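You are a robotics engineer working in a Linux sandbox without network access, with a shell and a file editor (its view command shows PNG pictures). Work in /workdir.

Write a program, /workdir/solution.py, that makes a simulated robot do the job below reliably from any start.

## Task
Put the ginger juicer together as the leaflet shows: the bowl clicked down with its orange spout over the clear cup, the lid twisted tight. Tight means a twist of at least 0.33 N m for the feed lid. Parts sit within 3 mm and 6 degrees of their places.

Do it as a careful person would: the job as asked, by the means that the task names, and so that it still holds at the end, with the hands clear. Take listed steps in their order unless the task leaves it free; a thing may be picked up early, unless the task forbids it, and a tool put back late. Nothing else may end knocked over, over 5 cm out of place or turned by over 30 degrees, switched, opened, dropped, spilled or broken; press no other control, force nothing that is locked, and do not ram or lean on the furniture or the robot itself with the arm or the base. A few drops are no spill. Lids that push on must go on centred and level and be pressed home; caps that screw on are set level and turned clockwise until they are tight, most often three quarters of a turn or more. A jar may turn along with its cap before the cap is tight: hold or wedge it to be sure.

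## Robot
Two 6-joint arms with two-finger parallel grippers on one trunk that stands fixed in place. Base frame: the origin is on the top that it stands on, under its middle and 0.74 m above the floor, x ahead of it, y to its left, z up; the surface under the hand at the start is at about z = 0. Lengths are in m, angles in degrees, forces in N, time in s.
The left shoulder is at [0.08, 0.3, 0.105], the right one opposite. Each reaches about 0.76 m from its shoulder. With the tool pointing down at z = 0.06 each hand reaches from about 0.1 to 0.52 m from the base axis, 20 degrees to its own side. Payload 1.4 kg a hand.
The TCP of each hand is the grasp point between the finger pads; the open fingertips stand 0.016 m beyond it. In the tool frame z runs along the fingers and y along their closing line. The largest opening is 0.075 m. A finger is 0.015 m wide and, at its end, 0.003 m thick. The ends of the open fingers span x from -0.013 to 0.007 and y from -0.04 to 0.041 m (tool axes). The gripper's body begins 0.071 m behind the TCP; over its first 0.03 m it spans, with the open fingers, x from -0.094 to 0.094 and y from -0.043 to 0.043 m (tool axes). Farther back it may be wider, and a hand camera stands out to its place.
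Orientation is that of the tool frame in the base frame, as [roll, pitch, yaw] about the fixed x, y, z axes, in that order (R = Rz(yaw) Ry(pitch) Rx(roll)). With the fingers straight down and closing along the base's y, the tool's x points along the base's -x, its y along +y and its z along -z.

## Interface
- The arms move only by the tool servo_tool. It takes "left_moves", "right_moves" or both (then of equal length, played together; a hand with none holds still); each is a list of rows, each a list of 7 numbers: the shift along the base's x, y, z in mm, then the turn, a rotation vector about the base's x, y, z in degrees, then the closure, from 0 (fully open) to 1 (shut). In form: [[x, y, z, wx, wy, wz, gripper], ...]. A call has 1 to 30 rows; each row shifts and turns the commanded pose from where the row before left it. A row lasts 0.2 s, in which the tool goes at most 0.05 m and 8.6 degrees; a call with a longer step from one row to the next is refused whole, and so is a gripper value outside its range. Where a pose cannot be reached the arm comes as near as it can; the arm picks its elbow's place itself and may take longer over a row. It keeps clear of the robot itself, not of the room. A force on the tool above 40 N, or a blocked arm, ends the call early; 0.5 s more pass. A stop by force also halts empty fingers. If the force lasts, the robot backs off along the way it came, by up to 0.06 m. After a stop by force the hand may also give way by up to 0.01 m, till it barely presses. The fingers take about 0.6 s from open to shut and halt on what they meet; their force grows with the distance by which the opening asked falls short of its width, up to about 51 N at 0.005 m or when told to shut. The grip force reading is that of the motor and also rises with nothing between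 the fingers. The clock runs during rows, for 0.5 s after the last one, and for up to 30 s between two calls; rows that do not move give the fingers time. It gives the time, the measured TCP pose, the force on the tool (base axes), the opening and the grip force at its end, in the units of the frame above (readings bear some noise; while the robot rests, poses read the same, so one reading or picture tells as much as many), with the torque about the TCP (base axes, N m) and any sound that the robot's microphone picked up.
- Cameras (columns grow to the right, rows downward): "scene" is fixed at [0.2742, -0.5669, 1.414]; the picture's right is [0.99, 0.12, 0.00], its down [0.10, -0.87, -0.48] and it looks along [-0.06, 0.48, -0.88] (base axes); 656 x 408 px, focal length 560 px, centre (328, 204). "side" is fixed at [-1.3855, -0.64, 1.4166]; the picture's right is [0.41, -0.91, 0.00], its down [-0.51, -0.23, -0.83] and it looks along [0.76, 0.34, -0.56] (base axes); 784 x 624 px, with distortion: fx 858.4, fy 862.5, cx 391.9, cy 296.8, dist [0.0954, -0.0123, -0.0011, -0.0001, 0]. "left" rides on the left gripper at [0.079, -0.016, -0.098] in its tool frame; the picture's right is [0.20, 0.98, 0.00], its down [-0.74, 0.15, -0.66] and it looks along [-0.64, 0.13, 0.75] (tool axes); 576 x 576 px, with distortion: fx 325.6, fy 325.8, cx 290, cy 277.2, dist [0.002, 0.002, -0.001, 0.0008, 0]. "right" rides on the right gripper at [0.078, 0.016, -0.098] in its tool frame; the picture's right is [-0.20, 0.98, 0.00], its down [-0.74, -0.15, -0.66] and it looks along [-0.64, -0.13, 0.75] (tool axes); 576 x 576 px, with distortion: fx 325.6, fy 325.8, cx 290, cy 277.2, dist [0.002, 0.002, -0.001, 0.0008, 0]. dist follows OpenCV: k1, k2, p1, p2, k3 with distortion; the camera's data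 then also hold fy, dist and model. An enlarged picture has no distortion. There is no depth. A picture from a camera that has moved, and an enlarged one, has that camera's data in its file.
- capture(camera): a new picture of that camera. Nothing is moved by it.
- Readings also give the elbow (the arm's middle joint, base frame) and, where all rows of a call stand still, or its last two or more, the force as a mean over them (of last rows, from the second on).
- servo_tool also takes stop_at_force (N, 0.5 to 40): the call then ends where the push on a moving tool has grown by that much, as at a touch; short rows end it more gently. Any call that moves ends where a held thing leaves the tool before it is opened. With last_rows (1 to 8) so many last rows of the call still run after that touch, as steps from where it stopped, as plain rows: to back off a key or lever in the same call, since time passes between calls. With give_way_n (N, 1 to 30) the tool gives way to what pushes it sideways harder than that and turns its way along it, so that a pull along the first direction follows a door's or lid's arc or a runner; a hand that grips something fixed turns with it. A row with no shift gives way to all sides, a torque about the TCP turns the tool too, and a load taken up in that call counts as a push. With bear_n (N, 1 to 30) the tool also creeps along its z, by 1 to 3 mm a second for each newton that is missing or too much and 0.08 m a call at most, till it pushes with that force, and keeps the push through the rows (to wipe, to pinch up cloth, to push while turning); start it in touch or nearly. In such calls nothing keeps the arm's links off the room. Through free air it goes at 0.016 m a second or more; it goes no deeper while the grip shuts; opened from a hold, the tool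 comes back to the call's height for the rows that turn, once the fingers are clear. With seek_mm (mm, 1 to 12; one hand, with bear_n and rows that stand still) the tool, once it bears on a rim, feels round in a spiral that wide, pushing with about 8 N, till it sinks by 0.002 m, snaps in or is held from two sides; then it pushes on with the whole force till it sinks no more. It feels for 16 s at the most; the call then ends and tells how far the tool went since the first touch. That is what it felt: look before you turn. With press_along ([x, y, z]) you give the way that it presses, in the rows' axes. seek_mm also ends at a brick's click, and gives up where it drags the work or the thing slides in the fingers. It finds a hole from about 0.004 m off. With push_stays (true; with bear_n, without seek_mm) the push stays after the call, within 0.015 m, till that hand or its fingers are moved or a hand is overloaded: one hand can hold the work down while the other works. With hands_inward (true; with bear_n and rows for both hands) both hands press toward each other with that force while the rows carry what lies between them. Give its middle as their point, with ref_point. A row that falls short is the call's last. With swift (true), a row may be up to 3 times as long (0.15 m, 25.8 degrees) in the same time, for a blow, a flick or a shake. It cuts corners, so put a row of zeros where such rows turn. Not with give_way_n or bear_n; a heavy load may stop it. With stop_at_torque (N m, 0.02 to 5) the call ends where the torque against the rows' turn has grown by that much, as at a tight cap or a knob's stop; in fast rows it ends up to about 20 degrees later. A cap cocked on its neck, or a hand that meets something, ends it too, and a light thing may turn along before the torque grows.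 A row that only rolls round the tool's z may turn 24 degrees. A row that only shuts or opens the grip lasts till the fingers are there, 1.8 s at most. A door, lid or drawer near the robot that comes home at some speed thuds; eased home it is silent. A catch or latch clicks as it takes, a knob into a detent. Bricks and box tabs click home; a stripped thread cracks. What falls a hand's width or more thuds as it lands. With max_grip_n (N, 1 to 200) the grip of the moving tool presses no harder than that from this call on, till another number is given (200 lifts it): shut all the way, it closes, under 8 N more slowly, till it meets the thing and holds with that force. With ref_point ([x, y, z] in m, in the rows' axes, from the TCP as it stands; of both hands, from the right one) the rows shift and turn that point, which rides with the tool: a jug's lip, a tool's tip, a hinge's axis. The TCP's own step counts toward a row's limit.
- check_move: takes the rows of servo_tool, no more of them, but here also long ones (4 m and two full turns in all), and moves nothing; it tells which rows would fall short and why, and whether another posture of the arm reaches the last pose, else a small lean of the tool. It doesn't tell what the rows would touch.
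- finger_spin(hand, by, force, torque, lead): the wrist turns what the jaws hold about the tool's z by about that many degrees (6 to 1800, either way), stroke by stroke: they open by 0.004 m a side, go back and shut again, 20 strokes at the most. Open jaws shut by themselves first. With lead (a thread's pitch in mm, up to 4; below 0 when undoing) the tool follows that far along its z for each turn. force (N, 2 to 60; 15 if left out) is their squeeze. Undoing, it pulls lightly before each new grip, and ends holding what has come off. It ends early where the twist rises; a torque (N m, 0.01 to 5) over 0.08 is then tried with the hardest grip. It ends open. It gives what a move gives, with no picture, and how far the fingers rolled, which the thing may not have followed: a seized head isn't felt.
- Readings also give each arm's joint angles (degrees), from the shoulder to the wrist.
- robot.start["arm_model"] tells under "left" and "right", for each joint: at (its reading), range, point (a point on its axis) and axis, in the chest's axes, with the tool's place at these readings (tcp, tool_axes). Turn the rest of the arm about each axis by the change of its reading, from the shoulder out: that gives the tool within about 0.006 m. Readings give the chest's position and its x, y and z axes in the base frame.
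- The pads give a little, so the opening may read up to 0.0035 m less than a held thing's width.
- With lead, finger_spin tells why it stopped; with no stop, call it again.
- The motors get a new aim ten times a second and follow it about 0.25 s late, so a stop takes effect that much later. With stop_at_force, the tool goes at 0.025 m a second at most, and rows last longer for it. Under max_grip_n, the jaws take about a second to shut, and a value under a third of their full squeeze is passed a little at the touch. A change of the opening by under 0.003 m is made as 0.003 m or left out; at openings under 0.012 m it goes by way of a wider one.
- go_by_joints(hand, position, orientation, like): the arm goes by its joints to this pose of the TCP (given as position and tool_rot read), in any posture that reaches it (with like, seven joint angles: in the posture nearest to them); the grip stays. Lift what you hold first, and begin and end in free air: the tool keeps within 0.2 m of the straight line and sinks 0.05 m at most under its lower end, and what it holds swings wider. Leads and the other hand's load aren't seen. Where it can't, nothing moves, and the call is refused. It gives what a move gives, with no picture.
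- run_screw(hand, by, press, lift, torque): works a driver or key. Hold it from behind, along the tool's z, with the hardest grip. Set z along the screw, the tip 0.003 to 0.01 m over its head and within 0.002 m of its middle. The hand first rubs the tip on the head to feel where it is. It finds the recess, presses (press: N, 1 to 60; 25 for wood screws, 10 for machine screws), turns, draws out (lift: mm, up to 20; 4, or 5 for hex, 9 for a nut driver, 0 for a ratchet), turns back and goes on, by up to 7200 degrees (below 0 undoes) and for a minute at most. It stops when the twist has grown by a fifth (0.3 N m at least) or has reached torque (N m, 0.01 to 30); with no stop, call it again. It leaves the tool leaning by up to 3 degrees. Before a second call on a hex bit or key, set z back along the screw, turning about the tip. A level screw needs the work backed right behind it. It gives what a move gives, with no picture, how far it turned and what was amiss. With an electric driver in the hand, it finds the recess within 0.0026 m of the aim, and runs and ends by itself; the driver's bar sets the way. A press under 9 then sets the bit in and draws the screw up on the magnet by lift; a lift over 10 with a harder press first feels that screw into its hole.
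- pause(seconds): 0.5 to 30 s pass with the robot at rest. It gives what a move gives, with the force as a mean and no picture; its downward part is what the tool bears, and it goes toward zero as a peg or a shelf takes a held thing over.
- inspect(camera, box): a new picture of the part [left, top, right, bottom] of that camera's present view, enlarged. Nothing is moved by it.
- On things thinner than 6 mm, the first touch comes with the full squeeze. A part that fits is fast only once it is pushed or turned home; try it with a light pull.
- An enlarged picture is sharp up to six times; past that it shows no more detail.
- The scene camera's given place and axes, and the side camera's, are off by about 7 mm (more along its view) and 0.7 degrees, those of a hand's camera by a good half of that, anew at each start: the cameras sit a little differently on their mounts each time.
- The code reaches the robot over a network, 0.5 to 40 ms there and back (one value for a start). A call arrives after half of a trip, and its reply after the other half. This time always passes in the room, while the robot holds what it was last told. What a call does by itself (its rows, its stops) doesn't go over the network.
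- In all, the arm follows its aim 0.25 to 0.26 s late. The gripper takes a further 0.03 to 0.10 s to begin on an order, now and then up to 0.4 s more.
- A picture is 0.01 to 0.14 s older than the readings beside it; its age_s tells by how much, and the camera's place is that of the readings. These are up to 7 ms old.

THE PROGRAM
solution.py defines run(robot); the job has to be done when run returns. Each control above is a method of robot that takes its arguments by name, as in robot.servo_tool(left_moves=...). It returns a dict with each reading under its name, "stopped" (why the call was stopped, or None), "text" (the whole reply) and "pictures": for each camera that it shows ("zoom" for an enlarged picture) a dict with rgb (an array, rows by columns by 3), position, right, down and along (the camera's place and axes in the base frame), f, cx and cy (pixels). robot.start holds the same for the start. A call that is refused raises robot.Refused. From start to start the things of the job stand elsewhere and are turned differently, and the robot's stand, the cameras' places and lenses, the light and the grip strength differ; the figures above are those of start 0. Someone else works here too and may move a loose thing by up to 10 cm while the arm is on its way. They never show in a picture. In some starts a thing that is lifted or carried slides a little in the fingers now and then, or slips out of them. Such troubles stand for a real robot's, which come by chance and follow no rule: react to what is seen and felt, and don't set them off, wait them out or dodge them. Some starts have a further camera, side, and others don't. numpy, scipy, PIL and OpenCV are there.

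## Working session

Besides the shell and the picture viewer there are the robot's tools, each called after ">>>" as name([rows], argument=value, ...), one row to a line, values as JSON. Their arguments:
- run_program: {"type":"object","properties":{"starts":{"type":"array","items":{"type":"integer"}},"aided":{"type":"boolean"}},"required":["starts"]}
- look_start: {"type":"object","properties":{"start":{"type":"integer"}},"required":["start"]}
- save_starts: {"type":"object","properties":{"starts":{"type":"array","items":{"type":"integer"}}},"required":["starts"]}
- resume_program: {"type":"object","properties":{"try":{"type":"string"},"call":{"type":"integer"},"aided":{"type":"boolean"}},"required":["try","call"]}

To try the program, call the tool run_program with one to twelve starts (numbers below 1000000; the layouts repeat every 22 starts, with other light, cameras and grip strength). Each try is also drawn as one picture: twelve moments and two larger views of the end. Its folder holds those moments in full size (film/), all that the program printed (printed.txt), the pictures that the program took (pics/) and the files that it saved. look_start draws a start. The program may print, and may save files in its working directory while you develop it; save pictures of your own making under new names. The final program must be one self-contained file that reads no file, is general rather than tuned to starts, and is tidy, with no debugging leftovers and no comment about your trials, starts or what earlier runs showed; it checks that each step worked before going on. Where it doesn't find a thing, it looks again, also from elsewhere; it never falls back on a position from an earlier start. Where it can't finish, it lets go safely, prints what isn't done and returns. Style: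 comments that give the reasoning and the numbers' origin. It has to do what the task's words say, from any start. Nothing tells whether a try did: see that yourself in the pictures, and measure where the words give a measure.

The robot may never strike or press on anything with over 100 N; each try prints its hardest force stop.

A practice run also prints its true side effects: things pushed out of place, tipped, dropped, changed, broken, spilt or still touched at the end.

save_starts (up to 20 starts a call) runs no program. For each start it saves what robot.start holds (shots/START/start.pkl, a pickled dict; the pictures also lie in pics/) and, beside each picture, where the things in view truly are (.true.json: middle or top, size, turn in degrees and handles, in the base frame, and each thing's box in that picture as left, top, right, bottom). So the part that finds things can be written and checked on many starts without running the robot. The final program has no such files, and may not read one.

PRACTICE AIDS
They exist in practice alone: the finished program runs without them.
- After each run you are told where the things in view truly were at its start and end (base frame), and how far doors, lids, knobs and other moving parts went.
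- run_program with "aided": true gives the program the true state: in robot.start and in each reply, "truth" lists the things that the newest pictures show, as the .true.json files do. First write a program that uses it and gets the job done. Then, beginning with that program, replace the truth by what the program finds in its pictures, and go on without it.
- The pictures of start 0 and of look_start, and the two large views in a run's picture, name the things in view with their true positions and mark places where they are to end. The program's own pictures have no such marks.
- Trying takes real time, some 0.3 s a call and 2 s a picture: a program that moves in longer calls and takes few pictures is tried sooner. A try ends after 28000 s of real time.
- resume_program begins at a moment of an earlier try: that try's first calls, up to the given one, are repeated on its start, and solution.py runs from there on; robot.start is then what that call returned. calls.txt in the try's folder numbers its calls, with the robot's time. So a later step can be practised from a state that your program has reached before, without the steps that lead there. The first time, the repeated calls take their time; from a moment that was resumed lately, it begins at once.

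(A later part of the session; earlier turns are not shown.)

```bash
cd /workdir/src; cat p3_vision.py p4_arm.py
```

```text
# ---------------------------------------------------------------------------------------------
# Seeing: outlines laid over edges. Edges, unlike colours, stand glare and colour casts.
# ---------------------------------------------------------------------------------------------

def sample(image, pixels):
    """The image's values at any array of (column, row), interpolated."""
    flat = pixels.reshape(-1, 2).astype(np.float32)
    # OpenCV wants the points as a picture of limited size.
    padded = np.vstack([flat, np.zeros((1024 - len(flat) % 1024, 2), np.float32)]).reshape(-1, 1024, 2)
    values = cv2.remap(image, padded, None, cv2.INTER_LINEAR, borderMode=cv2.BORDER_REPLICATE)
    return values.reshape(padded.size // 2, -1)[:len(flat)].reshape(pixels.shape[:-1] + image.shape[2:])


def edge_normals(points, tangents):
    """The direction across an edge in the picture; both arguments in the camera's frame."""
    along = unit(tangents[..., :2] * points[..., 2:] - points[..., :2] * tangents[..., 2:])
    return along[..., ::-1] * [1, -1]


class View:
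    """A hand camera's picture with the arm and the posture that it was taken in."""

    def __init__(self, picture, arm):
        self.arm, self.q = arm, arm.q.copy()
        self.image = cv2.GaussianBlur(picture["rgb"].astype(np.float32), (0, 0), 0.8)
        self.focal = np.array([picture["f"], picture.get("fy", picture["f"])])
        self.centre = np.array([picture["cx"], picture["cy"]]) - 0.5  # pixels are counted from their middles
        self.distortion = picture.get("dist", np.zeros(5))
        self.free = np.ones(self.image.shape[:2], np.uint8)
        self.fields = {}

    @property
    def camera(self):
        return self.arm.camera(self.q)

    def project(self, points):
        """Pixels of points given in the camera's frame."""
        x, y = np.moveaxis(points[..., :2] / np.maximum(points[..., 2:], 1 * MM), -1, 0)
        k1, k2, p1, p2 = self.distortion[:4]
        x, y = np.clip(x, -2, 2), np.clip(y, -2, 2)  # the lens model holds only near the picture
        r2 = x * x + y * y
        gain = 1 + r2 * (k1 + k2 * r2) + 2 * (p1 * y + p2 * x)
        return np.stack([x * gain + p2 * r2, y * gain + p1 * r2], -1) * self.focal + self.centre

    def blank_out(self, width, balls):
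        """Marks what the camera's own gripper and the given balls cover."""
        to_camera = inverse(self.arm.mount)
        pieces = [finger[k:k + 2].reshape(-1, 3) for finger in finger_corners(width) for k in range(len(FINGER) - 1)]
        pieces.append(grid([-93, 8], [-65, 65], [-58, -110]) * MM)
        for piece in pieces:
            hull = cv2.convexHull(self.project(carry(to_camera, piece)).astype(np.int32))
            cv2.fillConvexPoly(self.free, hull, 0)
        centres = carry(inverse(self.camera), balls[:, :3])
        for centre, pixel, radius in zip(centres, self.project(centres), balls[:, 3] + 8 * MM):
            if centre[2] > 0.45 * length(centre):
                cv2.circle(self.free, pixel.astype(int).tolist(), int(self.focal[0] * radius / centre[2]), 0, -1)
        rim = 2 * int(self.focal[0] * 0.012) + 1  # 1.5 mm at the fingertips
        self.free = cv2.erode(self.free, np.ones((rim, rim), np.uint8))
        self.free[:4] = self.free[-4:] = self.free[:, :4] = self.free[:, -4:] = 0

    def leaving_out(self, poses):
        """The same picture with these things blanked out, so that their edges mislead no search."""
        view = copy(self)
        view.free = self.free.copy()
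        for name in poses.keys() & BULK.keys():
            points = carry(inverse(self.camera) @ poses[name], part_balls(name)[:, :3])
            if (points[:, 2] > 20 * MM).all():
                cv2.fillConvexPoly(view.free, cv2.convexHull(self.project(points).astype(np.int32)), 0)
        return view

    def shows(self, pixels):
        column, row = np.moveaxis(np.clip(pixels, 0, np.array(self.free.shape[::-1]) - 1).astype(int), -1, 0)
        return self.free[row, column] > 0

    def colours(self, points):
        """The colours at those of the points that the picture shows, over its mean colour (against a cast)."""
        pixels = self.project(carry(inverse(self.camera), points))
        return sample(self.image, pixels[self.shows(pixels)]) / self.image.mean((0, 1))

    def agreement(self, points, tangents, blur):
        """From -1 to 1: how well edges within `blur` pixels run along the given ones."""
        level = max(0, round(2 * np.log2(blur)))
        if level not in self.fields:
            gx, gy = (cv2.Sobel(self.image, cv2.CV_32F, k, 1 - k, scale=1 / 8) for k in (1, 0))
            xx, xy, yy = (gx * gx).sum(2), (gx * gy).sum(2), (gy * gy).sum(2)
            # The doubled angle makes light-dark and dark-light alike. Slopes over 3 grey levels a
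            # pixel, which is above the grain, all count the same, so that clear parts show too.
            field = np.dstack([xx - yy, 2 * xy]) / (xx + yy + 3.0 ** 2)[..., None]
            self.fields[level] = cv2.GaussianBlur(field, (0, 0), 2 ** (level / 2))
        pixels = self.project(points)
        (nx, ny), field = np.moveaxis(edge_normals(points, tangents), -1, 0), sample(self.fields[level], pixels)
        return field[..., 0] * (nx * nx - ny * ny) + field[..., 1] * 2 * nx * ny, self.shows(pixels)

    def nearest_edges(self, pixels, normals, tints, scale):
        """For each pixel the way to the best edge along its outward normal, and a weight from 0 to 1."""
        steps = np.arange(-np.ceil(2.5 * scale) - 2, np.ceil(2.5 * scale) + 2.5)
        beside = np.array([-1.5, 0, 1.5])[:, None] * (normals[:, ::-1] * [-1, 1])[:, None, None]
        strip = sample(self.image, pixels[:, None, None] + steps[:, None, None] * normals[:, None, None] + beside)
        change = (strip[:, 2:].mean(2) - strip[:, :-2].mean(2)) / 2
        slope = length(change)
        before, here, after = slope[:, :-2], slope[:, 1:-1], slope[:, 2:]
        sideways = length(strip[:, 2:-2, 2] - strip[:, 2:-2, 0]) / 3
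        peak = (here > before) & (here >= after) & (sideways < here / 2)
        offset = steps[2:-2] + peak * (before - after) / np.minimum(2 * (before - 2 * here + after), -1e-6)
        # A solid body's silhouette is a strong edge at which its tint drops; this tells apart the
        # many close edges of rims. Other edges only have to stand above the grain.
        needed = np.where(tints.any(1), 7.0, 3.0)[:, None]
        weight = peak * here ** 2 / (here ** 2 + needed ** 2) * np.exp(-(offset / scale) ** 2 / 2)
        weight[(change[:, 1:-1] * tints[:, None]).sum(2) > 0] *= 0.1
        return (offset * weight ** 2).sum(1) / ((weight ** 2).sum(1) + 1e-9), weight.max(1)


def outline(name, poses, camera, step):
    """Those edges of a thing that nothing in poses hides, in its own frame.

    Gives points, tangents (turned so that edge_normals points out of the body), tints and worth.
    A crease within a solid body may show or not, as the light falls, and so is worth less.
    """
    eye = camera[:3, 3]
    local_eye = carry(inverse(poses[name]), eye[None])[0]
    edges = [body.edges(local_eye, step) for body in SHAPES[name]]
    points, tangents, normals, silhouette = map(np.concatenate, zip(*edges))
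    tints = np.repeat([body.tint for body in SHAPES[name]], [len(edge[0]) for edge in edges], axis=0)
    worth = np.where(silhouette | ~tints.any(1), 1.0, 0.3)
    tangents[(np.cross(tangents, points - local_eye) * normals).sum(1) < 0] *= -1
    off_surface = carry(poses[name], points + 0.4 * MM * normals)
    seen = (off_surface - eye) @ camera[:3, 2] > 30 * MM
    for other, pose in poses.items():
        local = carry(inverse(pose), np.vstack([off_surface, eye]))
        for body in SHAPES[other]:
            seen[seen] = ~body.hides(local[:-1][seen], local[-1])
    return points[seen], tangents[seen], (tints * silhouette[:, None])[seen], worth[seen]


def scan(views, name, poses, moves, blur):
    """Scores the thing's pose in poses after each of the moves (frames, in its own axes).

    blur (m) is how far an edge may be off and still count. The score is the mean agreement of
    the edges in view, pulled toward 0 where less than one whole outline is seen.
    """
    total, seen = np.zeros(len(moves)), np.zeros(len(moves))
    for view in views:
        camera = view.camera
        points, tangents, _, worth = outline(name, poses, camera, 10 * MM)
        to_camera = inverse(camera) @ poses[name]
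        middle = carry(to_camera, np.array([[0, 0, 40 * MM]]))[0]
        if len(points) == 0 or middle[2] < 0.3 * length(middle):
            continue
        T = to_camera @ moves
        value, shown = view.agreement(carry(T, points), tangents @ np.swapaxes(T[:, :3, :3], 1, 2),
                                      blur * view.focal[0] / middle[2])
        total += (value * shown) @ worth / worth.sum()
        seen += shown @ worth / worth.sum()
    return total / (seen + 0.3)


@dataclass
class Fit:
    poses: dict        # of all things, the fitted ones updated
    support: dict      # for each thing, the share of its edges in view that the pictures bear out
    seen: dict         # for each thing, how many whole outlines the pictures show
    information: dict  # for each fitted thing, the inverse covariance of its twist


def fit(views, poses, loose, anchors=(), reach=4 * MM, camera_spread=spread(1.0, 0.2)):
    """Moves the things in loose (name: standard deviations in its axes) onto the pictures' edges.

    The anchors stay put and only tell the cameras' own small errors; those of the arm model are
    about 1 mm and 0.2 degrees. Each round matches edges and takes a Gauss-Newton step, while the
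    matching distance shrinks from reach to about a pixel.
    """
    stations = list({(view.arm.name, *view.q): view.camera for view in views}.items())
    slot = {key: 6 * k for k, key in enumerate([*loose, *dict(stations)])}
    prior = np.concatenate([*loose.values()] + [camera_spread] * len(stations)) ** -2.0
    state, now = np.zeros(len(prior)), dict(poses)
    for distance in np.r_[np.geomspace(reach, 0.4 * MM, 8), 0.4 * MM]:
        H, g = np.diag(prior), -prior * state
        hits, counts, seen = ({name: 0.0 for name in [*loose, *anchors]} for _ in range(3))
        for view in views:
            k = slot[(view.arm.name, *view.q)]
            camera = view.camera @ twist(state[k:k + 6])
            for name in hits:
                T = inverse(camera) @ now[name]
                edges = outline(name, now, camera, max(2.5 * MM, 4 * length(T[:3, 3]) / view.focal[0]))
                shown = view.shows(view.project(carry(T, edges[0])))
                if shown.sum() < 8:
                    continue
                own, tangents, tints, worth = (column[shown] for column in edges)
                points = carry(T, own)
                pixels, normals = view.project(points), edge_normals(points, tangents @ T[:3, :3].T)
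                per_metre = view.focal[0] / np.median(points[:, 2])
                offset, weight = view.nearest_edges(pixels, normals, tints, np.hypot(0.6, distance * per_metre))
                weight *= worth
                hits[name], counts[name] = hits[name] + weight.sum(), counts[name] + worth.sum()
                seen[name] += shown.mean()
                # How the edge moves across itself when its point moves, in pixels a metre.
                pull = np.c_[normals, -(normals * points[:, :2]).sum(1) / points[:, 2]] * view.focal[0] / points[:, 2:]
                J = np.zeros((len(points), len(state)))
                J[:, k:k + 6] = -np.c_[pull, np.cross(points, pull)]
                if name in loose:
                    pull = pull @ T[:3, :3]
                    J[:, slot[name]:slot[name] + 6] = np.c_[pull, np.cross(own, pull)]
                # Neighbouring points err together: by about half a pixel and 0.3 mm, six at a time.
                weight = weight / (6 * (0.5 ** 2 + (0.3 * MM * per_metre) ** 2))
                H += J.T @ (J * weight[:, None])
                g += J.T @ (weight * offset)
        state += np.linalg.solve(H, g)
        now.update({name: poses[name] @ twist(state[slot[name]:slot[name] + 6]) for name in loose})
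    covariance = np.linalg.inv(H)
    return Fit(now, {name: hits[name] / max(counts[name], 1) for name in hits}, seen,
               {name: np.linalg.inv(covariance[slot[name]:, slot[name]:][:6, :6]) for name in loose})


# The fingers' edges as the hand camera sees them: x, distance out from the pad, z (tool frame).
FINGER_OUTLINE = np.array([(-36, 0.6, -21.5), (-6, -0.7, 13), (8, -0.7, 15.5), (7.7, 1.9, 13.5),
                           (8, 6.4, -12.5), (7.8, 21.5, -48), (4.7, 24.7, -54)]) * MM


def find_mount(views, width):
    """Where the camera truly sits on its gripper, told by the fingers in its own pictures."""
    sides = np.diff(FINGER_OUTLINE, axis=0)
    points = np.vstack([FINGER_OUTLINE[:-1] + u * sides for u in np.arange(0.05, 1, 0.1)]) + [0, width / 2, 0]
    tangents = np.tile(sides, (10, 1))
    points, tangents = np.vstack([points, points * [1, -1, 1]]), np.vstack([tangents, tangents * [1, -1, 1]])
    mount = camera_mount(views[0].arm.side)
    for step, across, along in ((1.5 * MM, 6, 13), (0.4 * MM, 3, 5)):
        mounts = mount @ frame(p=step * grid(*(np.arange(-n, n + 1) for n in (across, across, along))))
        score = sum(view.agreement(carry(inverse(mounts), points), tangents @ mount[:3, :3], 1.5)[0].mean(1)
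                    for view in views)
        mount = mounts[score.argmax()]
    return mount


# ---------------------------------------------------------------------------------------------
# An arm: where it truly is, and how to make its soft joints go somewhere
# ---------------------------------------------------------------------------------------------

# Each joint is a spring from its reading to its command. The rates (N m/rad) come from pressing
# on the table; SLACK is how far friction lets a joint trail its command.
STIFFNESS = np.array([80, 80, 80, 10, 10, 10])
SLACK = np.array([0.33, 0.70, 0.80, 0.85, 0.62, 0.52]) * DEG
# The arm model's unknowns and their usual sizes: six joint zeros, the gripper's seat, the foot's seat.
ERROR_SIZES = np.r_[np.array([1.5, 1.5, 1.5, 3, 3, 3]) * DEG, spread(4, 0.5), spread(8, 1.0)]


class Arm:
    def __init__(self, robot, name):
        self.robot, self.name, self.side = robot, name, 1 if name == "left" else -1
        self.errors = np.zeros(len(ERROR_SIZES))
        self.mount = camera_mount(self.side)
        self.read(robot.start)
        self.window = View(robot.start["pictures"][name], self)  # tells what the fingers leave of the camera's view
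        self.window.blank_out(FULL_WIDTH, np.zeros((0, 4)))
        self.command = self.q.copy()
        self.closure, self.grip_force = 0.0, 200
        self.held, self.grip = None, None  # the name of the part in the hand, its frame in the tool's
        self.lead = np.array([-SLACK, SLACK])  # command less reading while a joint runs down or up

    def read(self, reply):
        # The tool's pose is given with finer figures than the joints are.
        R = Rotation.from_euler("xyz", reply[self.name + "_tool_rot"], degrees=True).as_matrix()
        self.q = posture_for(self.side, frame(R, reply[self.name + "_position"]))
        self.width = reply[self.name + "_width"]
        self.force, self.moment = np.array(reply[self.name + "_wrist_force"]), np.array(reply[self.name + "_moment"])

    def seats(self):
        at_foot = frame(p=foot(self.side))
        return at_foot @ twist(self.errors[12:]) @ inverse(at_foot), twist(self.errors[6:12])

    def links(self, q):
        under, beyond = self.seats()
        *arm, tool = (under @ T for T in link_frames(self.side, q + self.errors[:6]))
        return *arm, tool @ beyond

    def tool(self, q=None):
        return self.links(self.q if q is None else q)[-1]

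    def camera(self, q=None):
        return self.tool(q) @ self.mount

    def load(self):
        """The frame of the held part."""
        return self.tool() @ self.grip

    def posture(self, tool):
        """The readings at which the tool truly is at this frame."""
        under, beyond = self.seats()
        return posture_for(self.side, inverse(under) @ tool @ inverse(beyond)) - self.errors[:6]

    def balls(self, q, hand):
        """The centres and radii of the links' balls, then of the given ones of the hand."""
        groups = (*LINK_BALLS, hand)
        centres = np.concatenate([carry(T, balls[:, :3]) for T, balls in zip(self.links(q), groups)], -2)
        return centres, np.concatenate([balls[:, 3] for balls in groups])

    def hand(self, width=None, held=None, grip=None):
        """The balls of the gripper and of what it holds: as they are, unless told otherwise."""
        if width is None:
            width, held, grip = self.width, self.held, self.grip
        balls = hand_balls(self.side, width)
        if held:
            load = part_balls(held)
            balls = np.vstack([balls, np.c_[carry(grip, load[:, :3]), load[:, 3]]])
        return balls

    def bend(self, q, force, point):
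        """How far the commands must lie beyond q for the hand to push with force at point (tool frame)."""
        moved = carry(self.tool(q[..., None, :] + 1e-4 * np.eye(7, 6)), point[None])[..., 0, :]
        return (moved[..., :6, :] - moved[..., 6:, :]) @ force / 1e-4 / STIFFNESS

    def play(self, commands, rest=0, pace=1.0):
        """Runs through commanded postures, then stands for `rest` rows of 0.2 s."""
        path = [self.command]
        for goal in commands:
            probe = link_frames(self.side, np.linspace(path[-1], goal, 11))[-1]
            rate = 10 * untwist(inverse(probe[:-1]) @ probe[1:])
            # 30 mm and 6 degrees a row are two thirds of what is allowed.
            count = max(length(rate[:, :3]).max() / (30 * MM), length(rate[:, 3:]).max() / (6 * DEG)) / pace
            path += list(np.linspace(path[-1], goal, int(count) + 2)[1:])
        path = np.array(path + [path[-1]] * rest)
        T = link_frames(self.side, path)[-1]
        turns = Rotation.from_matrix(T[1:, :3, :3] @ np.swapaxes(T[:-1, :3, :3], 1, 2)).as_rotvec()
        rows = np.c_[np.diff(T[:, :3, 3], axis=0) / MM, turns / DEG, np.full(len(turns), self.closure)]
        for first in range(0, len(rows), 30):
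            reply = self.robot.servo_tool(**{self.name + "_moves": rows[first:first + 30].tolist()},
                                          max_grip_n=self.grip_force)
            self.read(reply)
            self.command = path[min(first + 30, len(rows))]
            if reply["stopped"] or "out of reach" in reply["text"]:
                self.take_stock(reply)
                raise Trouble(f"the {self.name} arm was stopped: {reply['stopped'] or 'out of reach'}")
        return reply

    def take_stock(self, reply):
        """Rows count from the commanded pose, which no reading tells; this sets it to the present one."""
        self.command = self.q.copy()
        try:
            self.read(self.robot.go_by_joints(hand=self.name, position=reply[self.name + "_position"],
                                              orientation=reply[self.name + "_tool_rot"],
                                              like=reply[self.name + "_joint angles"]))
        except self.robot.Refused:
            pass  # after a stop the command lies near the present pose anyway

    def glide(self, postures, push=0.0, learn=True, rest=4):
        """Follows postures closely by commanding each joint ahead by its friction and its load.

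        push (N) is a further downward force at the held part's axis, or at the fingertips.
        """
        path = np.vstack([self.q, postures])
        steps = np.diff(path, axis=0)
        # A joint with next to nothing to do is left stuck in the middle of its slack.
        way = np.sign(steps) * (abs(path[-1] - path[0]) + abs(steps) > 0.12 * DEG)
        lead = np.where(way == 0, self.lead.mean(0), np.where(way > 0, self.lead[1], self.lead[0]))
        point = self.grip[:3, 3] if self.held else np.array([0, 0, FINGER[0, 0]])
        weight = PARTS[self.held].weight if self.held else 0.0
        lead = lead + self.bend(path[1:], (weight - push) * UP, point)
        # The first row only takes up the slack, so that all joints set off together.
        reply = self.play(np.vstack([path[0] + lead[0], path[1:] + lead]), rest)
        if learn:
            # A joint stops 0.2 degrees to either side by chance, so only part of a miss is learnt.
            miss = np.clip(path[-1] - self.q, -0.7 * DEG, 0.7 * DEG) * (abs(path[-1] - path[0]) > 0.4 * DEG)
            self.lead += miss * np.where([way[-1] < 0, way[-1] > 0], 0.35, 0.15)
        return reply

    def line(self, goal, step=8 * MM):
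        """Postures along the straight way to a tool frame."""
        start = self.tool()
        way = untwist(inverse(start) @ goal)
        count = int(max(length(way[:3]) / step, length(way[3:]) / (3 * DEG))) + 1
        postures = self.posture(start @ twist(np.outer(np.arange(1, count + 1) / count, way)))
        if (joint_room(postures) < -2 * DEG).any():
            raise NoWay(f"the {self.name} arm cannot go straight to {goal[:3, 3].round(3)}")
        return postures

    def carry_to(self, pose, **options):
        self.glide(self.line(pose @ inverse(self.grip)), **options)

    def holds(self):
        """Whether the opening is still that of the held part; the pads give by up to 3.5 mm."""
        expected = PARTS[self.held].width * MM
        return max(expected - 3.5 * MM, 1.2 * MM) < self.width < expected + 4 * MM

    def open_to(self, width):
        self.closure = float(np.clip(1 - width / FULL_WIDTH, 0, 1))
        self.play([], rest=6)

    def shut(self, force):
        self.closure, self.grip_force = 1.0, force
        self.play([], rest=9)


# ---------------------------------------------------------------------------------------------
# Keeping clear
# ---------------------------------------------------------------------------------------------

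# The robot's own stand: each arm's foot, the camera mast, and all behind it, where the mast leans.
STAND = np.array([(60, 300, 0, 48, 0, 130), (60, -300, 0, 48, 0, 130), (0, 0, 0, 52, 0, 90),
                  (-20, 0, 0, 45, 0, 300), (-290, 0, 0, 260, 0, 900)]) * MM
# What stands over 0.6 m from the base is not surveyed; a press of 0.16 m may be among it.
NEIGHBOURS = np.array([(0, 0, 600, 2000, 0, 170)]) * MM
# The loose things are at most 0.10 m tall. Travel stays above that, so that it does not matter
# if someone has moved one; only straight ways up and down go lower.
DECK = 0.10
TRAVEL_MARGIN = 15 * MM
PARKED = np.array([-50, 5, 75, 60, 90, 0]) * DEG  # high and swung outward, clear of the other arm's work


class Room:
    """What one arm has to keep clear of."""

    def __init__(self, arm, other, poses, floor=0.0):
        self.arm, self.floor, self.leaflet = arm, floor, poses.get("leaflet")
        self.tubes = self.bulk_of(poses)
        self.others = np.zeros((0, 3)), np.zeros(0)
        if other:
            self.add(other, other.q, other.hand())

    @staticmethod
    def bulk_of(poses):
        groups = [(BULK[name], T) for name, T in poses.items() if name in BULK]
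        if "base" in poses:
            groups.append((NEIGHBOURS, poses["base"]))
        return np.vstack([STAND] + [np.c_[carry(T, tubes[:, :3] * [1, 1, 0])[:, :2], tubes[:, 2:4], tubes[:, 4:] + T[2, 3]]
                                    for tubes, T in groups])

    def add(self, other, q, hand):
        """Adds the other arm in a posture; its small balls are thinned out and grown to match."""
        centres, radii = other.balls(q, hand)
        _, kept = np.unique(np.c_[np.round(centres / (25 * MM)), radii], axis=0, return_index=True)
        self.others = (np.vstack([self.others[0], centres[kept]]),
                       np.r_[self.others[1], np.maximum(radii[kept], 12 * MM)])

    @staticmethod
    def distance(points, tubes):
        across = np.hypot(points[..., None, 0] - tubes[:, 0], points[..., None, 1] - tubes[:, 1])
        across = np.maximum(across - tubes[:, 3], np.where(tubes[:, 2] > 0, tubes[:, 2] - across, -1))
        along = np.maximum(points[..., None, 2] - tubes[:, 5], tubes[:, 4] - points[..., None, 2])
        outside = np.hypot(np.maximum(across, 0), np.maximum(along, 0))
        return (outside + np.minimum(np.maximum(across, along), 0)).min(-1)

    def distance_to_leaflet(self, points):
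        """The leaflet is a tent. Until it is found, all that is far out and as low counts as one."""
        height = LEAFLET_SLOPE * MM * np.cos(LEAFLET_LEAN)
        if self.leaflet is None:
            return np.maximum(0.48 - points[..., 0], points[..., 2] - height)
        x, y, z = np.moveaxis(carry(inverse(self.leaflet), points), -1, 0)
        beside = np.minimum(abs(y) - LEAFLET_WIDTH * MM / 2, 0.47 - abs(y))  # the next one in the row may follow
        return np.maximum(np.maximum(z * np.sin(LEAFLET_LEAN) - x * np.cos(LEAFLET_LEAN), z - height), beside)

    @staticmethod
    def distance_to_balls(points, centres, radii):
        squares = ((points ** 2).sum(-1)[..., None] + (centres ** 2).sum(-1)[..., None, :]
                   - 2 * points @ np.swapaxes(centres, -1, -2))
        return (np.sqrt(np.maximum(squares, 0)) - radii).min(-1, initial=1.0)

    def clearance(self, postures, hand):
        """The least gap in each of the postures; negative where it is out of the joints' range."""
        gaps = np.full(len(postures), -1.0)
        valid = np.flatnonzero(joint_room(postures) > -2 * DEG)
        upper = len(LINK_BALLS[0])
        for chunk in np.array_split(valid, len(valid) // 100 + 1):
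            centres, radii = self.arm.balls(postures[chunk], hand)
            # The robot's own guard stops an arm up to 35 mm short of the other one.
            gap = np.minimum(self.distance_to_balls(centres, *self.others) - 35 * MM, self.distance_to_leaflet(centres))
            # The upper arm stands on its foot and cannot come down onto anything.
            rest = centres[:, upper:]
            gap[:, upper:] = np.minimum(gap[:, upper:], np.minimum(self.distance(rest, self.tubes), rest[..., 2] - self.floor))
            own = self.distance_to_balls(centres[:, -len(hand):], centres[:, :upper + 1], radii[:upper + 1])
            gap[:, -len(hand):] = np.minimum(gap[:, -len(hand):], own)
            gaps[chunk] = (gap - radii).min(-1)
        return gaps

    def route(self, goal, rng):
        """Waypoints from the arm's posture to goal: two random trees that grow toward each other."""
        arm, hand = self.arm, self.arm.hand()
        ends = np.array([arm.q, goal])
        margin = min(TRAVEL_MARGIN, self.clearance(ends, hand).min() - 2 * MM)

        def farthest(start, end):
            """The last posture before anything is in the way, and whether that is the end."""
            way = np.linspace(start, end, int(abs(end - start).max() / (1.5 * DEG)) + 2)
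            good = self.clearance(way, hand) > margin
            if arm.held:
                good &= lean(arm.tool(way) @ arm.grip) < 25 * DEG
            return (end, True) if good.all() else (way[max(good.argmin() - 3, 0)], False)

        trees = [[[ends[0]]], [[ends[1]]]]  # each node is kept as the whole way from its root
        target = goal
        for count in range(300):
            near = [min(tree, key=lambda way: length(way[-1] - target)) for tree in trees]
            reached = [farthest(way[-1], target) for way in near]
            if all(done for _, done in reached):
                way = near[0] + [target] + near[1][::-1]
                waypoints, at = [], 0
                while at < len(way) - 1:
                    at = next(k for k in range(len(way) - 1, at, -1) if k == at + 1 or farthest(way[at], way[k])[1])
                    waypoints.append(way[at])
                return np.array(waypoints)
            for tree, way, (q, _) in zip(trees, near, reached):
                tree.append(way + [q])
            target = self.random_posture(ends, hand, min(0.3 + count / 60, 2.0), margin, rng)
        raise NoWay(f"no free way for the {arm.name} arm")

    def random_posture(self, ends, hand, boldness, margin, rng):
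        arm = self.arm
        q = ends[0] + rng.random((30, 1)) * (ends[1] - ends[0]) + rng.normal(size=(30, 6)) * 20 * DEG * boldness
        if arm.held:
            part = arm.tool(q) @ arm.grip
            q = arm.posture(frame(spin(2, heading(part)), part[:, :3, 3]) @ inverse(arm.grip))
        q = q[(joint_room(q) > 3 * DEG) & (self.clearance(q, hand) > margin)]
        return q[0] if len(q) else ends[1]
```

```bash
cd /workdir/src; cat p5_scene.py p6_plan.py p7_cell.py
```

```text
# ---------------------------------------------------------------------------------------------
# Finding the things
# ---------------------------------------------------------------------------------------------

TABLE = np.array([(0.0, -0.55), (0.58, 0.55)])  # the part of the top that the hands reach
LEAFLET_AREA = np.array([(0.44, -0.3), (0.64, 0.4)])
ON_TABLE = spread((10, 10, 0.3), (0, 0, 0))     # how a round thing on the table may differ from a guess


def loose_spread(name, shift, tilt):
    """How far a part may be from a guess (mm, degrees). Only the bowl shows which way it is turned."""
    return spread(shift, (tilt, tilt, 3 * (name == "bowl")))


def on_axis(pose, poses):
    """Those things that are stacked with one at this pose."""
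    return {name: T for name, T in poses.items() if name in BULK and length((T - pose)[:2, 3]) < 20 * MM}


def candidates(views, name, area, count, heights=(0,), yaws=(0,), blur=3 * MM, free=None):
    """The likeliest upright poses of a thing within an area of the table; free tells possible places."""
    # Within a tile of 0.1 m the thing's outline hardly changes, so it is worked out once a tile.
    moves = frame(p=grid(*[np.arange(-0.05, 0.05, 1.6 * blur)] * 2, heights))
    tiles = np.ceil((area[1] - area[0]) / 0.1 - 1e-6).astype(int)
    found, scores = [], []
    for i, j, yaw in grid(*(np.arange(n) - (n - 1) / 2 for n in tiles), yaws):
        tile = frame(p=[*(area.mean(0) + 0.1 * np.array([i, j])), 0])
        rotation = frame(spin(2, yaw))
        score = scan(views, name, {name: tile @ rotation}, inverse(rotation) @ moves @ rotation, blur)
        if free:
            score *= free((tile @ moves)[:, :3, 3])
        best = np.argsort(-score)[:60]
        found.append(tile @ moves[best] @ rotation)
        scores.append(score[best])
    found, scores, kept = np.concatenate(found), np.concatenate(scores), []
    while len(kept) < count and scores.max() > 0:
        kept.append(found[scores.argmax()])
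        scores[length(found[:, :2, 3] - kept[-1][:2, 3]) < 20 * MM] = 0
    return kept


def around(point, reach):
    return np.array([point[:2] - reach, point[:2] + reach])


def facing_orange(views, pose, spots):
    """The pose or its half turn, whichever puts the spots (own frame) on orange; None if that is unclear."""
    shares = []
    for T in (pose, turned(pose, np.pi)):
        red, _, blue = np.vstack([view.colours(carry(T, spots)) for view in views]).T
        shares.append(np.mean(red > 1.5 * blue + 0.1) if len(red) else 0.0)
    return turned(pose, np.pi * np.argmax(shares)) if abs(shares[0] - shares[1]) > 0.2 else None


def room_for(name, places, poses):
    """The gap between a part set down at these places and what else stands on the table."""
    tubes = Room.bulk_of(poses)
    tubes[:, 2] *= tubes[:, 2] > 0.1  # nothing is to stand within a hollow thing
    return Room.distance(places + 10 * MM * UP, tubes) - BULK[name][:, 3].max()


def find(views, name, known, area):
    """Seeks a thing that stands upright in the area, clear of the known ones; its pose or None."""
    def free(places):
        return name == "leaflet" or room_for(name, places, known) > -12 * MM

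    shape = "round of the bowl" if name == "bowl" else name
    yaws, loose = ((np.arange(-8, 9, 2) * DEG, spread((15, 15, 1), (0, 0, 3))) if name == "leaflet" else ([0], ON_TABLE))
    blanked = [view.leaving_out(on_axis(known["base"], known)) for view in views]
    fits = [fit(views, {**known, shape: pose}, {shape: loose}, camera_spread=spread(1.5, 0.3))
            for pose in candidates(blanked, shape, area, 5, yaws=yaws, free=free)]
    # In well seen things the support is 0.32 or more if they are true, 0.24 at most if they are false.
    fits = [result for result in fits if result.support[shape] > 0.29 and result.seen[shape] > 1.3
            and free(result.poses[shape][:3, 3])]
    if not fits:
        return None
    pose = max(fits, key=lambda result: result.support[shape] * min(result.seen[shape], 3)).poses[shape]
    if name != "bowl":
        return pose
    pose = max(turned(pose, np.arange(0, 180, 3) * DEG),
               key=lambda T: scan(blanked, "spouts", {"spouts": T}, np.eye(4)[None], 2 * MM)[0])
    pose = fit(views, {**known, name: pose}, {name: loose_spread(name, 2, 0)}).poses[name]
    return facing_orange(views, pose, grid(np.arange(66, 96, 4), [0], [10]) * MM)


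def sight_base(view, area):
    """The base's frame in the camera's, with its information matrix, from one picture; or None.

    The camera may be off by 6 degrees, so the base may seem to float and to lean. First its round
    motor is sought, then its turn and lean about the collar.
    """
    collar = frame(p=(0, 0, 0.12))
    leans = collar @ twist(np.c_[np.zeros((75, 3)), grid(*[np.arange(-6, 7, 3)] * 2, [-3, 0, 3]) * DEG]) @ inverse(collar)

    def refined(pose):
        return fit([view], {"base": pose}, {"base": spread(30, 6)}, reach=8 * MM, camera_spread=spread(0, 0))

    def merit(result):
        return result.support["base"] * min(result.seen["base"], 0.6)

    fits = []
    for motor in candidates([view], "motor", area, 3, heights=np.arange(-30, 31, 15) * MM, blur=3 * MM):
        poses = turned(motor, np.arange(0, 180, 9) * DEG)
        scores = np.array([scan([view], "base", {"base": pose}, leans, 4 * MM) for pose in poses])
        k, m = np.unravel_index(scores.argmax(), scores.shape)
        fits.append(refined(poses[k] @ leans[m]))
    if not fits:
        return None
    # A fit can catch on the wrong one of two close rims; nudging it shakes it loose.
    for nudge in np.vstack([np.eye(6)[2:5], -np.eye(6)[2:5]]) * spread(12, 4):
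        fits.append(refined(max(fits, key=merit).poses["base"] @ collar @ twist(nudge) @ inverse(collar)))
    best = max(fits, key=merit)
    if best.support["base"] < 0.52 or best.seen["base"] < 0.5:  # true fits reach 0.57, false ones 0.5
        return None
    return inverse(view.camera) @ best.poses["base"], best.information["base"]


def calibrate(arms, sightings):
    """Fits the arms' errors and the base's place to all sightings; returns the base and the misfits.

    The base looks the same after half a turn, so each sighting is taken the nearer way round.
    """
    first = standing(sightings[0][0].camera @ sightings[0][1])
    terms = []
    for view, relative, information in sightings:
        half = frame(spin(2, np.pi * (abs(wrap(heading(view.camera @ relative) - heading(first))) > np.pi / 2)))
        covariance = np.linalg.inv(information) + np.diag(spread(1.0, 0.15) ** 2)
        terms.append((view, inverse(relative), half, np.linalg.inv(np.linalg.cholesky(covariance))))

    def misfits(x):
        for arm, errors in zip(arms, x[3:].reshape(2, -1)):
            arm.errors = errors * ERROR_SIZES
        base = first @ frame(spin(2, x[2] * DEG), (x[0] * MM, x[1] * MM, 0))
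        return base, np.array([whiten @ untwist(back @ inverse(view.camera) @ base @ half)
                               for view, back, half, whiten in terms])

    def residuals(x):
        misfit = misfits(x)[1]
        # A false sighting must not drag the rest along.
        return np.r_[(misfit / (1 + length(misfit)[:, None] ** 2 / 25) ** 0.25).ravel(), x[:3] / 1000, x[3:]]

    start = np.r_[0, 0, 0, np.concatenate([arm.errors / ERROR_SIZES for arm in arms])]
    base, misfit = misfits(least_squares(residuals, start, max_nfev=25).x)
    return base, length(misfit)


# ---------------------------------------------------------------------------------------------
# Choosing an arm and a grip
# ---------------------------------------------------------------------------------------------

# The wrist cannot point the fingers straight down above z = 0.15, so all grips are tilted.
TILTS = np.arange(15, 71, 5) * DEG
TURNS = np.arange(0, 360, 10) * DEG
FINGERTIP = np.array([FINGER[0, 2], 0, FINGER[0, 0]])  # the corner that is lowest in a tilted grip


def grips_for(part):
    """The part's frame in the tool's, for each tilt and side (rows) and each way round (columns).

    From one column to the next the hand goes clockwise round the part.
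    """
    tilt, side = grid(TILTS, (-1, 1) if part.wall else (0,)).T
    R = tool_axes(0, tilt)
    # The pads' middle lies 2 mm beyond the fingertip's corner.
    tools = frame(R, np.c_[-2 + 0 * side, side * part.wall, part.tips + 0 * side] * MM - R @ FINGERTIP)
    return turned(inverse(tools)[:, None], TURNS)


def place_of(name, base):
    x, z = PARTS[name].seat
    return base @ frame(p=(x * MM, 0, z * MM))


def apart_from(name, poses):
    return {other: T for other, T in poses.items() if other != name}


def headroom(name, pose, poses):
    """How far a part has to be raised from this pose to be clear of all that is under and around it."""
    under = [T[2, 3] + height_of(other) for other, T in on_axis(pose, apart_from(name, poses)).items()]
    return max([DECK, *under]) + TRAVEL_MARGIN + 3 * MM - pose[2, 3]


def rate_grips(arm, other, part, pose, grips, poses):
    """From 0 to 1: how freely the arm can hold the part at this pose and lift it. Below 0 it cannot."""
    poses = {**poses, part.name: pose}
    shape, tools = grips.shape[:-2], (pose @ inverse(grips)).reshape(-1, 4, 4)
    heights = np.array([0, 0.3, 1]) * headroom(part.name, pose, poses)
    postures = arm.posture(raised(tools[:, None], heights))
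    merit = np.minimum(joint_room(postures).min(1) / (20 * DEG) - 0.1, 1.0)
    hand = hand_balls(arm.side, part.opening * MM)
    # By their design the fingertips fit between the part and what it sits in.
    apart = {thing: T for thing, T in poses.items() if thing not in on_axis(pose, poses)}
    for things, balls in ((apart, hand), (poses, hand[hand[:, 2] < -20 * MM])):
        good = np.flatnonzero(merit > 0)
        gaps = Room(arm, other, things).clearance(postures[good].reshape(-1, 6), balls).reshape(-1, len(heights))
        merit[good] = np.minimum(merit[good], (gaps.min(1) - 5 * MM) / (15 * MM))
    return merit.reshape(shape)


def rate_both(arms, part, pose, poses):
    """The merits of all grips at a pose: by arm, row and column."""
    return np.array([rate_grips(arm, other, part, pose, grips_for(part), poses) for arm, other in (arms, arms[::-1])])


def within(merit, columns):
    """The least merit over that many columns to either side."""
    return np.min([np.roll(merit, k, -1) for k in range(-columns, columns + 1)], axis=0)


def carrying(part, taking, setting):
    """The merits of the grips for a carry, from those at its two ends."""
    if part.name != "bowl":  # all the others may end any way round
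        setting = setting.max(-1, keepdims=True)
    # Of equally free grips the one is best that is least tilted and has the most to spare at both ends.
    merit = np.minimum(taking, setting)
    return merit + (merit > 0) * merit * (0.2 * (taking + setting) + 0.3 * np.cos(np.pi - lean(grips_for(part))))


def best_grip(arms, part, merit):
    k, row, column = np.unravel_index(merit.argmax(), merit.shape)
    return arms[k], grips_for(part)[row, column]


def free_places(name, poses):
    """Spots on the table near the juicer where a part could stand with room for the fingers, the roomiest first."""
    places = grid(np.arange(0.12, 0.46, 0.02), poses["base"][1, 3] + np.arange(-0.34, 0.35, 0.02), [0])
    gaps = room_for(name, places, apart_from(name, poses))
    kept = []
    while gaps.max() > (50 if name == "bowl" else 20) * MM:  # the bowl's spouts stand out by 42 mm
        kept.append(places[gaps.argmax()])
        gaps[length(places - kept[-1]) < 0.06] = 0
    return frame(p=np.reshape(kept, (-1, 3)))


def plan(arms, part, poses):
    """The arm, the grip and the stopover (or None) for getting a part to its place.

    Where no grip serves both ends, the part is set down on the way and taken anew.
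    """
    taking = rate_both(arms, part, poses[part.name], poses)
    setting = rate_both(arms, part, place_of(part.name, poses["base"]), poses)
    # The auger has to be turned by up to 26 degrees either way to meet its hexagon.
    setting = within(setting, 3 if part.name == "auger" else 0)
    best, stopover = carrying(part, taking, setting), None
    needed = best.max() + 0.2  # a stopover has to be worth its while
    for place in free_places(part.name, poses) if best.max() < 0.3 else ():
        between = rate_both(arms, part, place, poses)
        for k in range(len(TURNS) if part.name == "bowl" else 1):
            first = carrying(part, taking, np.roll(between, k, -1))
            merit = min(first.max(), carrying(part, np.roll(between, k, -1), setting).max())
            if merit > needed:
                best, stopover, needed = first, turned(place, TURNS[k]), merit
        if needed > 0.8:
            break
    if best.max() <= 0:
        raise NoWay(f"no grip is free for the {part.name}")
    return *best_grip(arms, part, best), stopover


# ---------------------------------------------------------------------------------------------
# The two arms at work
# ---------------------------------------------------------------------------------------------

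class Cell:
    def __init__(self, robot):
        self.robot = robot
        self.arms = [Arm(robot, "left"), Arm(robot, "right")]
        self.poses = {}
        self.rng = np.random.default_rng(0)

    def other(self, arm):
        return self.arms[arm is self.arms[0]]

    def room(self, arm, floor=None, without=()):
        """Until the base is found, the arms stay above its height."""
        if floor is None:
            floor = DECK if "base" in self.poses else height_of("base") + 10 * MM
        poses = {name: T for name, T in self.poses.items() if name != arm.held and name not in without}
        return Room(arm, self.other(arm), poses, floor)

    def travel(self, arm, goal):
        """Goes to a posture by a free way, and creeps the last degrees so as to get there exactly."""
        waypoints = np.vstack([arm.q, self.room(arm).route(goal, self.rng)])
        last = waypoints[-1] - waypoints[-2]
        waypoints[-1] -= last * min(1.0, 2 * DEG / max(abs(last).max(), 1e-6))
        arm.play(waypoints[1:], pace=0.7 if arm.held else 1.0)
        arm.glide([goal], learn=False)
        if abs(arm.q - goal).max() > 5 * DEG:
            raise Trouble(f"the {arm.name} arm did not get where it was sent")

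    def park(self, arm):
        if abs(arm.q - PARKED).max() > 5 * DEG:
            self.travel(arm, PARKED)

    def picture(self, arm, point=None, radius=None):
        """The hand camera's whole view, or an enlargement of a ball of this radius about a point."""
        if point is None:
            picture = self.robot.capture(camera=arm.name)["pictures"][arm.name]
        else:
            local = carry(inverse(arm.camera()), point[None])[0]
            size = arm.window.free.shape[0]
            half = np.clip(arm.window.focal[0] * radius * length(local) / local[2] ** 2, size / 8, size / 2)
            middle = np.clip(arm.window.project(local), half, size - half)
            box = np.r_[middle - half, middle + half].astype(int).tolist()
            picture = self.robot.inspect(camera=arm.name, box=box)["pictures"]["zoom"]
        view, other = View(picture, arm), self.other(arm)
        own = np.column_stack(arm.balls(arm.q, np.zeros((0, 4))))[:len(LINK_BALLS[0])]
        view.blank_out(arm.width, np.vstack([own, np.column_stack(other.balls(other.q, other.hand(other.width)))]))
        return view

    def viewpoints(self, arm, target, distances, elevations):
        """Postures in which the camera has the target in the part of its picture above the fingers."""
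        steps = np.arange(0, 360, 15) * DEG
        azimuth, elevation, distance, roll = grid(steps, np.multiply(elevations, DEG), distances, steps).T
        R = spin(2, azimuth) @ spin(1, np.pi / 2 + elevation) @ spin(2, roll)
        cameras = frame(R @ spin(0, -24 * DEG), target - distance[:, None] * R[:, :, 2])
        postures = arm.posture(cameras @ inverse(arm.mount))
        return postures[joint_room(postures) > 8 * DEG]

    def in_sight(self, arm, postures, points):
        """For each posture, which of the points are in the picture and not behind the fingers."""
        local = carry(inverse(arm.camera(postures)), points)
        return arm.window.shows(arm.window.project(local)) & (local[..., 2] > 0.05)

    def go_to_best(self, arm, postures, merit, room=None):
        """Goes to the free posture of the highest merit, a long way there counting against it."""
        order = np.argsort(length(postures - arm.q) / (360 * DEG) - merit)[:1500]
        free = order[(room or self.room(arm)).clearance(postures[order], arm.hand()) > TRAVEL_MARGIN + 10 * MM]
        for k in free[:60:15]:
            try:
                return self.travel(arm, postures[k])
            except NoWay:
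                pass
        raise NoWay(f"no place for the {arm.name} camera to look from")

    def look_over(self, arm, views, target=None, area=TABLE):
        """One more picture of the table, unlike the earlier ones and of what they missed."""
        cells, covered = self.coverage(views, area)
        if target is None:
            targets = self.rng.choice(cells, 6, p=0.3 ** covered / (0.3 ** covered).sum())
        else:
            targets = [target + 0.06 * UP]
        postures = np.vstack([self.viewpoints(arm, t, (0.3, 0.38, 0.46), (30, 42, 54, 66, 78)) for t in targets])
        far = length(arm.camera(postures)[:, None, :3, 3] - cells)
        gain = (self.in_sight(arm, postures, cells) * (far < 0.65)) @ 0.4 ** covered
        novelty = np.min([np.full(len(postures), 70 * DEG)] + [length(postures - view.q) for view in views
                                                              if view.arm is arm], axis=0)
        self.go_to_best(arm, postures, gain / max(gain.max(initial=0), 1) + novelty / (50 * DEG))
        views.append(self.picture(arm))
        return views[-1]

    def coverage(self, views, area):
        """Points over the table, and in how many of the views each shows well."""
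        cells = grid(*(np.arange(low + 0.03, high, 0.05) for low, high in area.T), [0.04])
        cells = cells[Room.distance(cells, STAND) > 30 * MM]
        if "base" in self.poses:
            cells = cells[length(cells - self.poses["base"][:3, 3]) > 0.1]
        covered = np.zeros(len(cells))
        for view in views:
            local = carry(inverse(view.camera), cells)
            shown = view.shows(view.project(local)) & (length(local) < 0.65)
            if "base" in self.poses:
                near = carry(inverse(self.poses["base"]), np.vstack([cells, view.camera[:3, 3]]))
                shown &= ~MOTOR.hides(near[:-1], near[-1])
            covered += shown
        return cells, covered

    def survey(self):
        """Lifts the hands, learns the arms' errors from the base and looks over the whole table."""
        views, sightings = [], []
        for arm in self.arms:
            # The hands start low. They can only rise if the fingers swing outward as they go.
            start = arm.tool()[:3, 3]
            arm.take_stock(self.robot.start)
            arm.play(arm.line(frame(tool_axes(0, 25 * DEG), (start[0] - 0.04, start[1], 0.25))))
        for arm in self.arms:
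            self.park(self.other(arm))
            own = []
            for y in np.array([0.05, 0.2, -0.15, 0.0, 0.35, -0.3]) * arm.side:
                target = self.poses["base"][:3, 3] if "base" in self.poses else np.array([0.3, y, 0])
                own.append(self.look_over(arm, views, target))
                arm.mount = find_mount([arm.window] + own, FULL_WIDTH)
                sighting = sight_base(own[-1], around(target, 0.1) if "base" in self.poses else TABLE)
                if sighting:
                    sightings.append((own[-1], *sighting))
                    self.poses["base"], _ = calibrate(self.arms, sightings)
                    break
            else:
                raise Trouble("the base is not to be seen")
            for _ in range(6):
                target = self.poses["base"][:3, 3]
                view = self.look_over(arm, views, target)
                sighting = sight_base(view, around(target, 0.05))
                if sighting:
                    sightings.append((view, *sighting))
                    self.poses["base"], _ = calibrate(self.arms, sightings)
            for _ in range(3):
                self.look_over(arm, views)
        # The base's own frame has the orange ring on its +x side.
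        ring = np.array([RING_OFFSET, 0, 16 * MM]) + 30 * MM * spin(2, TURNS)[:, :, 0]
        self.poses["base"] = facing_orange(views, self.poses["base"], ring)
        if self.poses["base"] is None:
            raise Trouble("the base's orange ring is not to be seen")
        # Bold things come first, since what is found cannot be mistaken for a later one.
        for name in ("leaflet", "lid", "cage", "strainer", "pulp cup", "bowl", "pusher", "auger", "juice cup"):
            self.seek(name, views, LEAFLET_AREA if name == "leaflet" else TABLE)

    def seek(self, name, views, area):
        """Finds a thing in the views; takes more of them, with either arm and ever wider, until it shows."""
        self.poses.pop(name, None)
        near, far = sorted(self.arms, key=lambda arm: length(foot(arm.side)[:2] - area.mean(0)))
        for attempt, arm in enumerate((near, near, far, near, far, near, far, None)):
            pose = find(views, name, self.poses, area) if len(views) > 1 else None
            if pose is not None:
                self.poses[name] = pose
                return
            if arm is None:
                raise Trouble(f"the {name} is not to be seen")
            if attempt == 3 and name in PARTS:
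                area = TABLE
            self.park(self.other(arm))
            for _ in range(3):
                self.look_over(arm, views, area=area)
```

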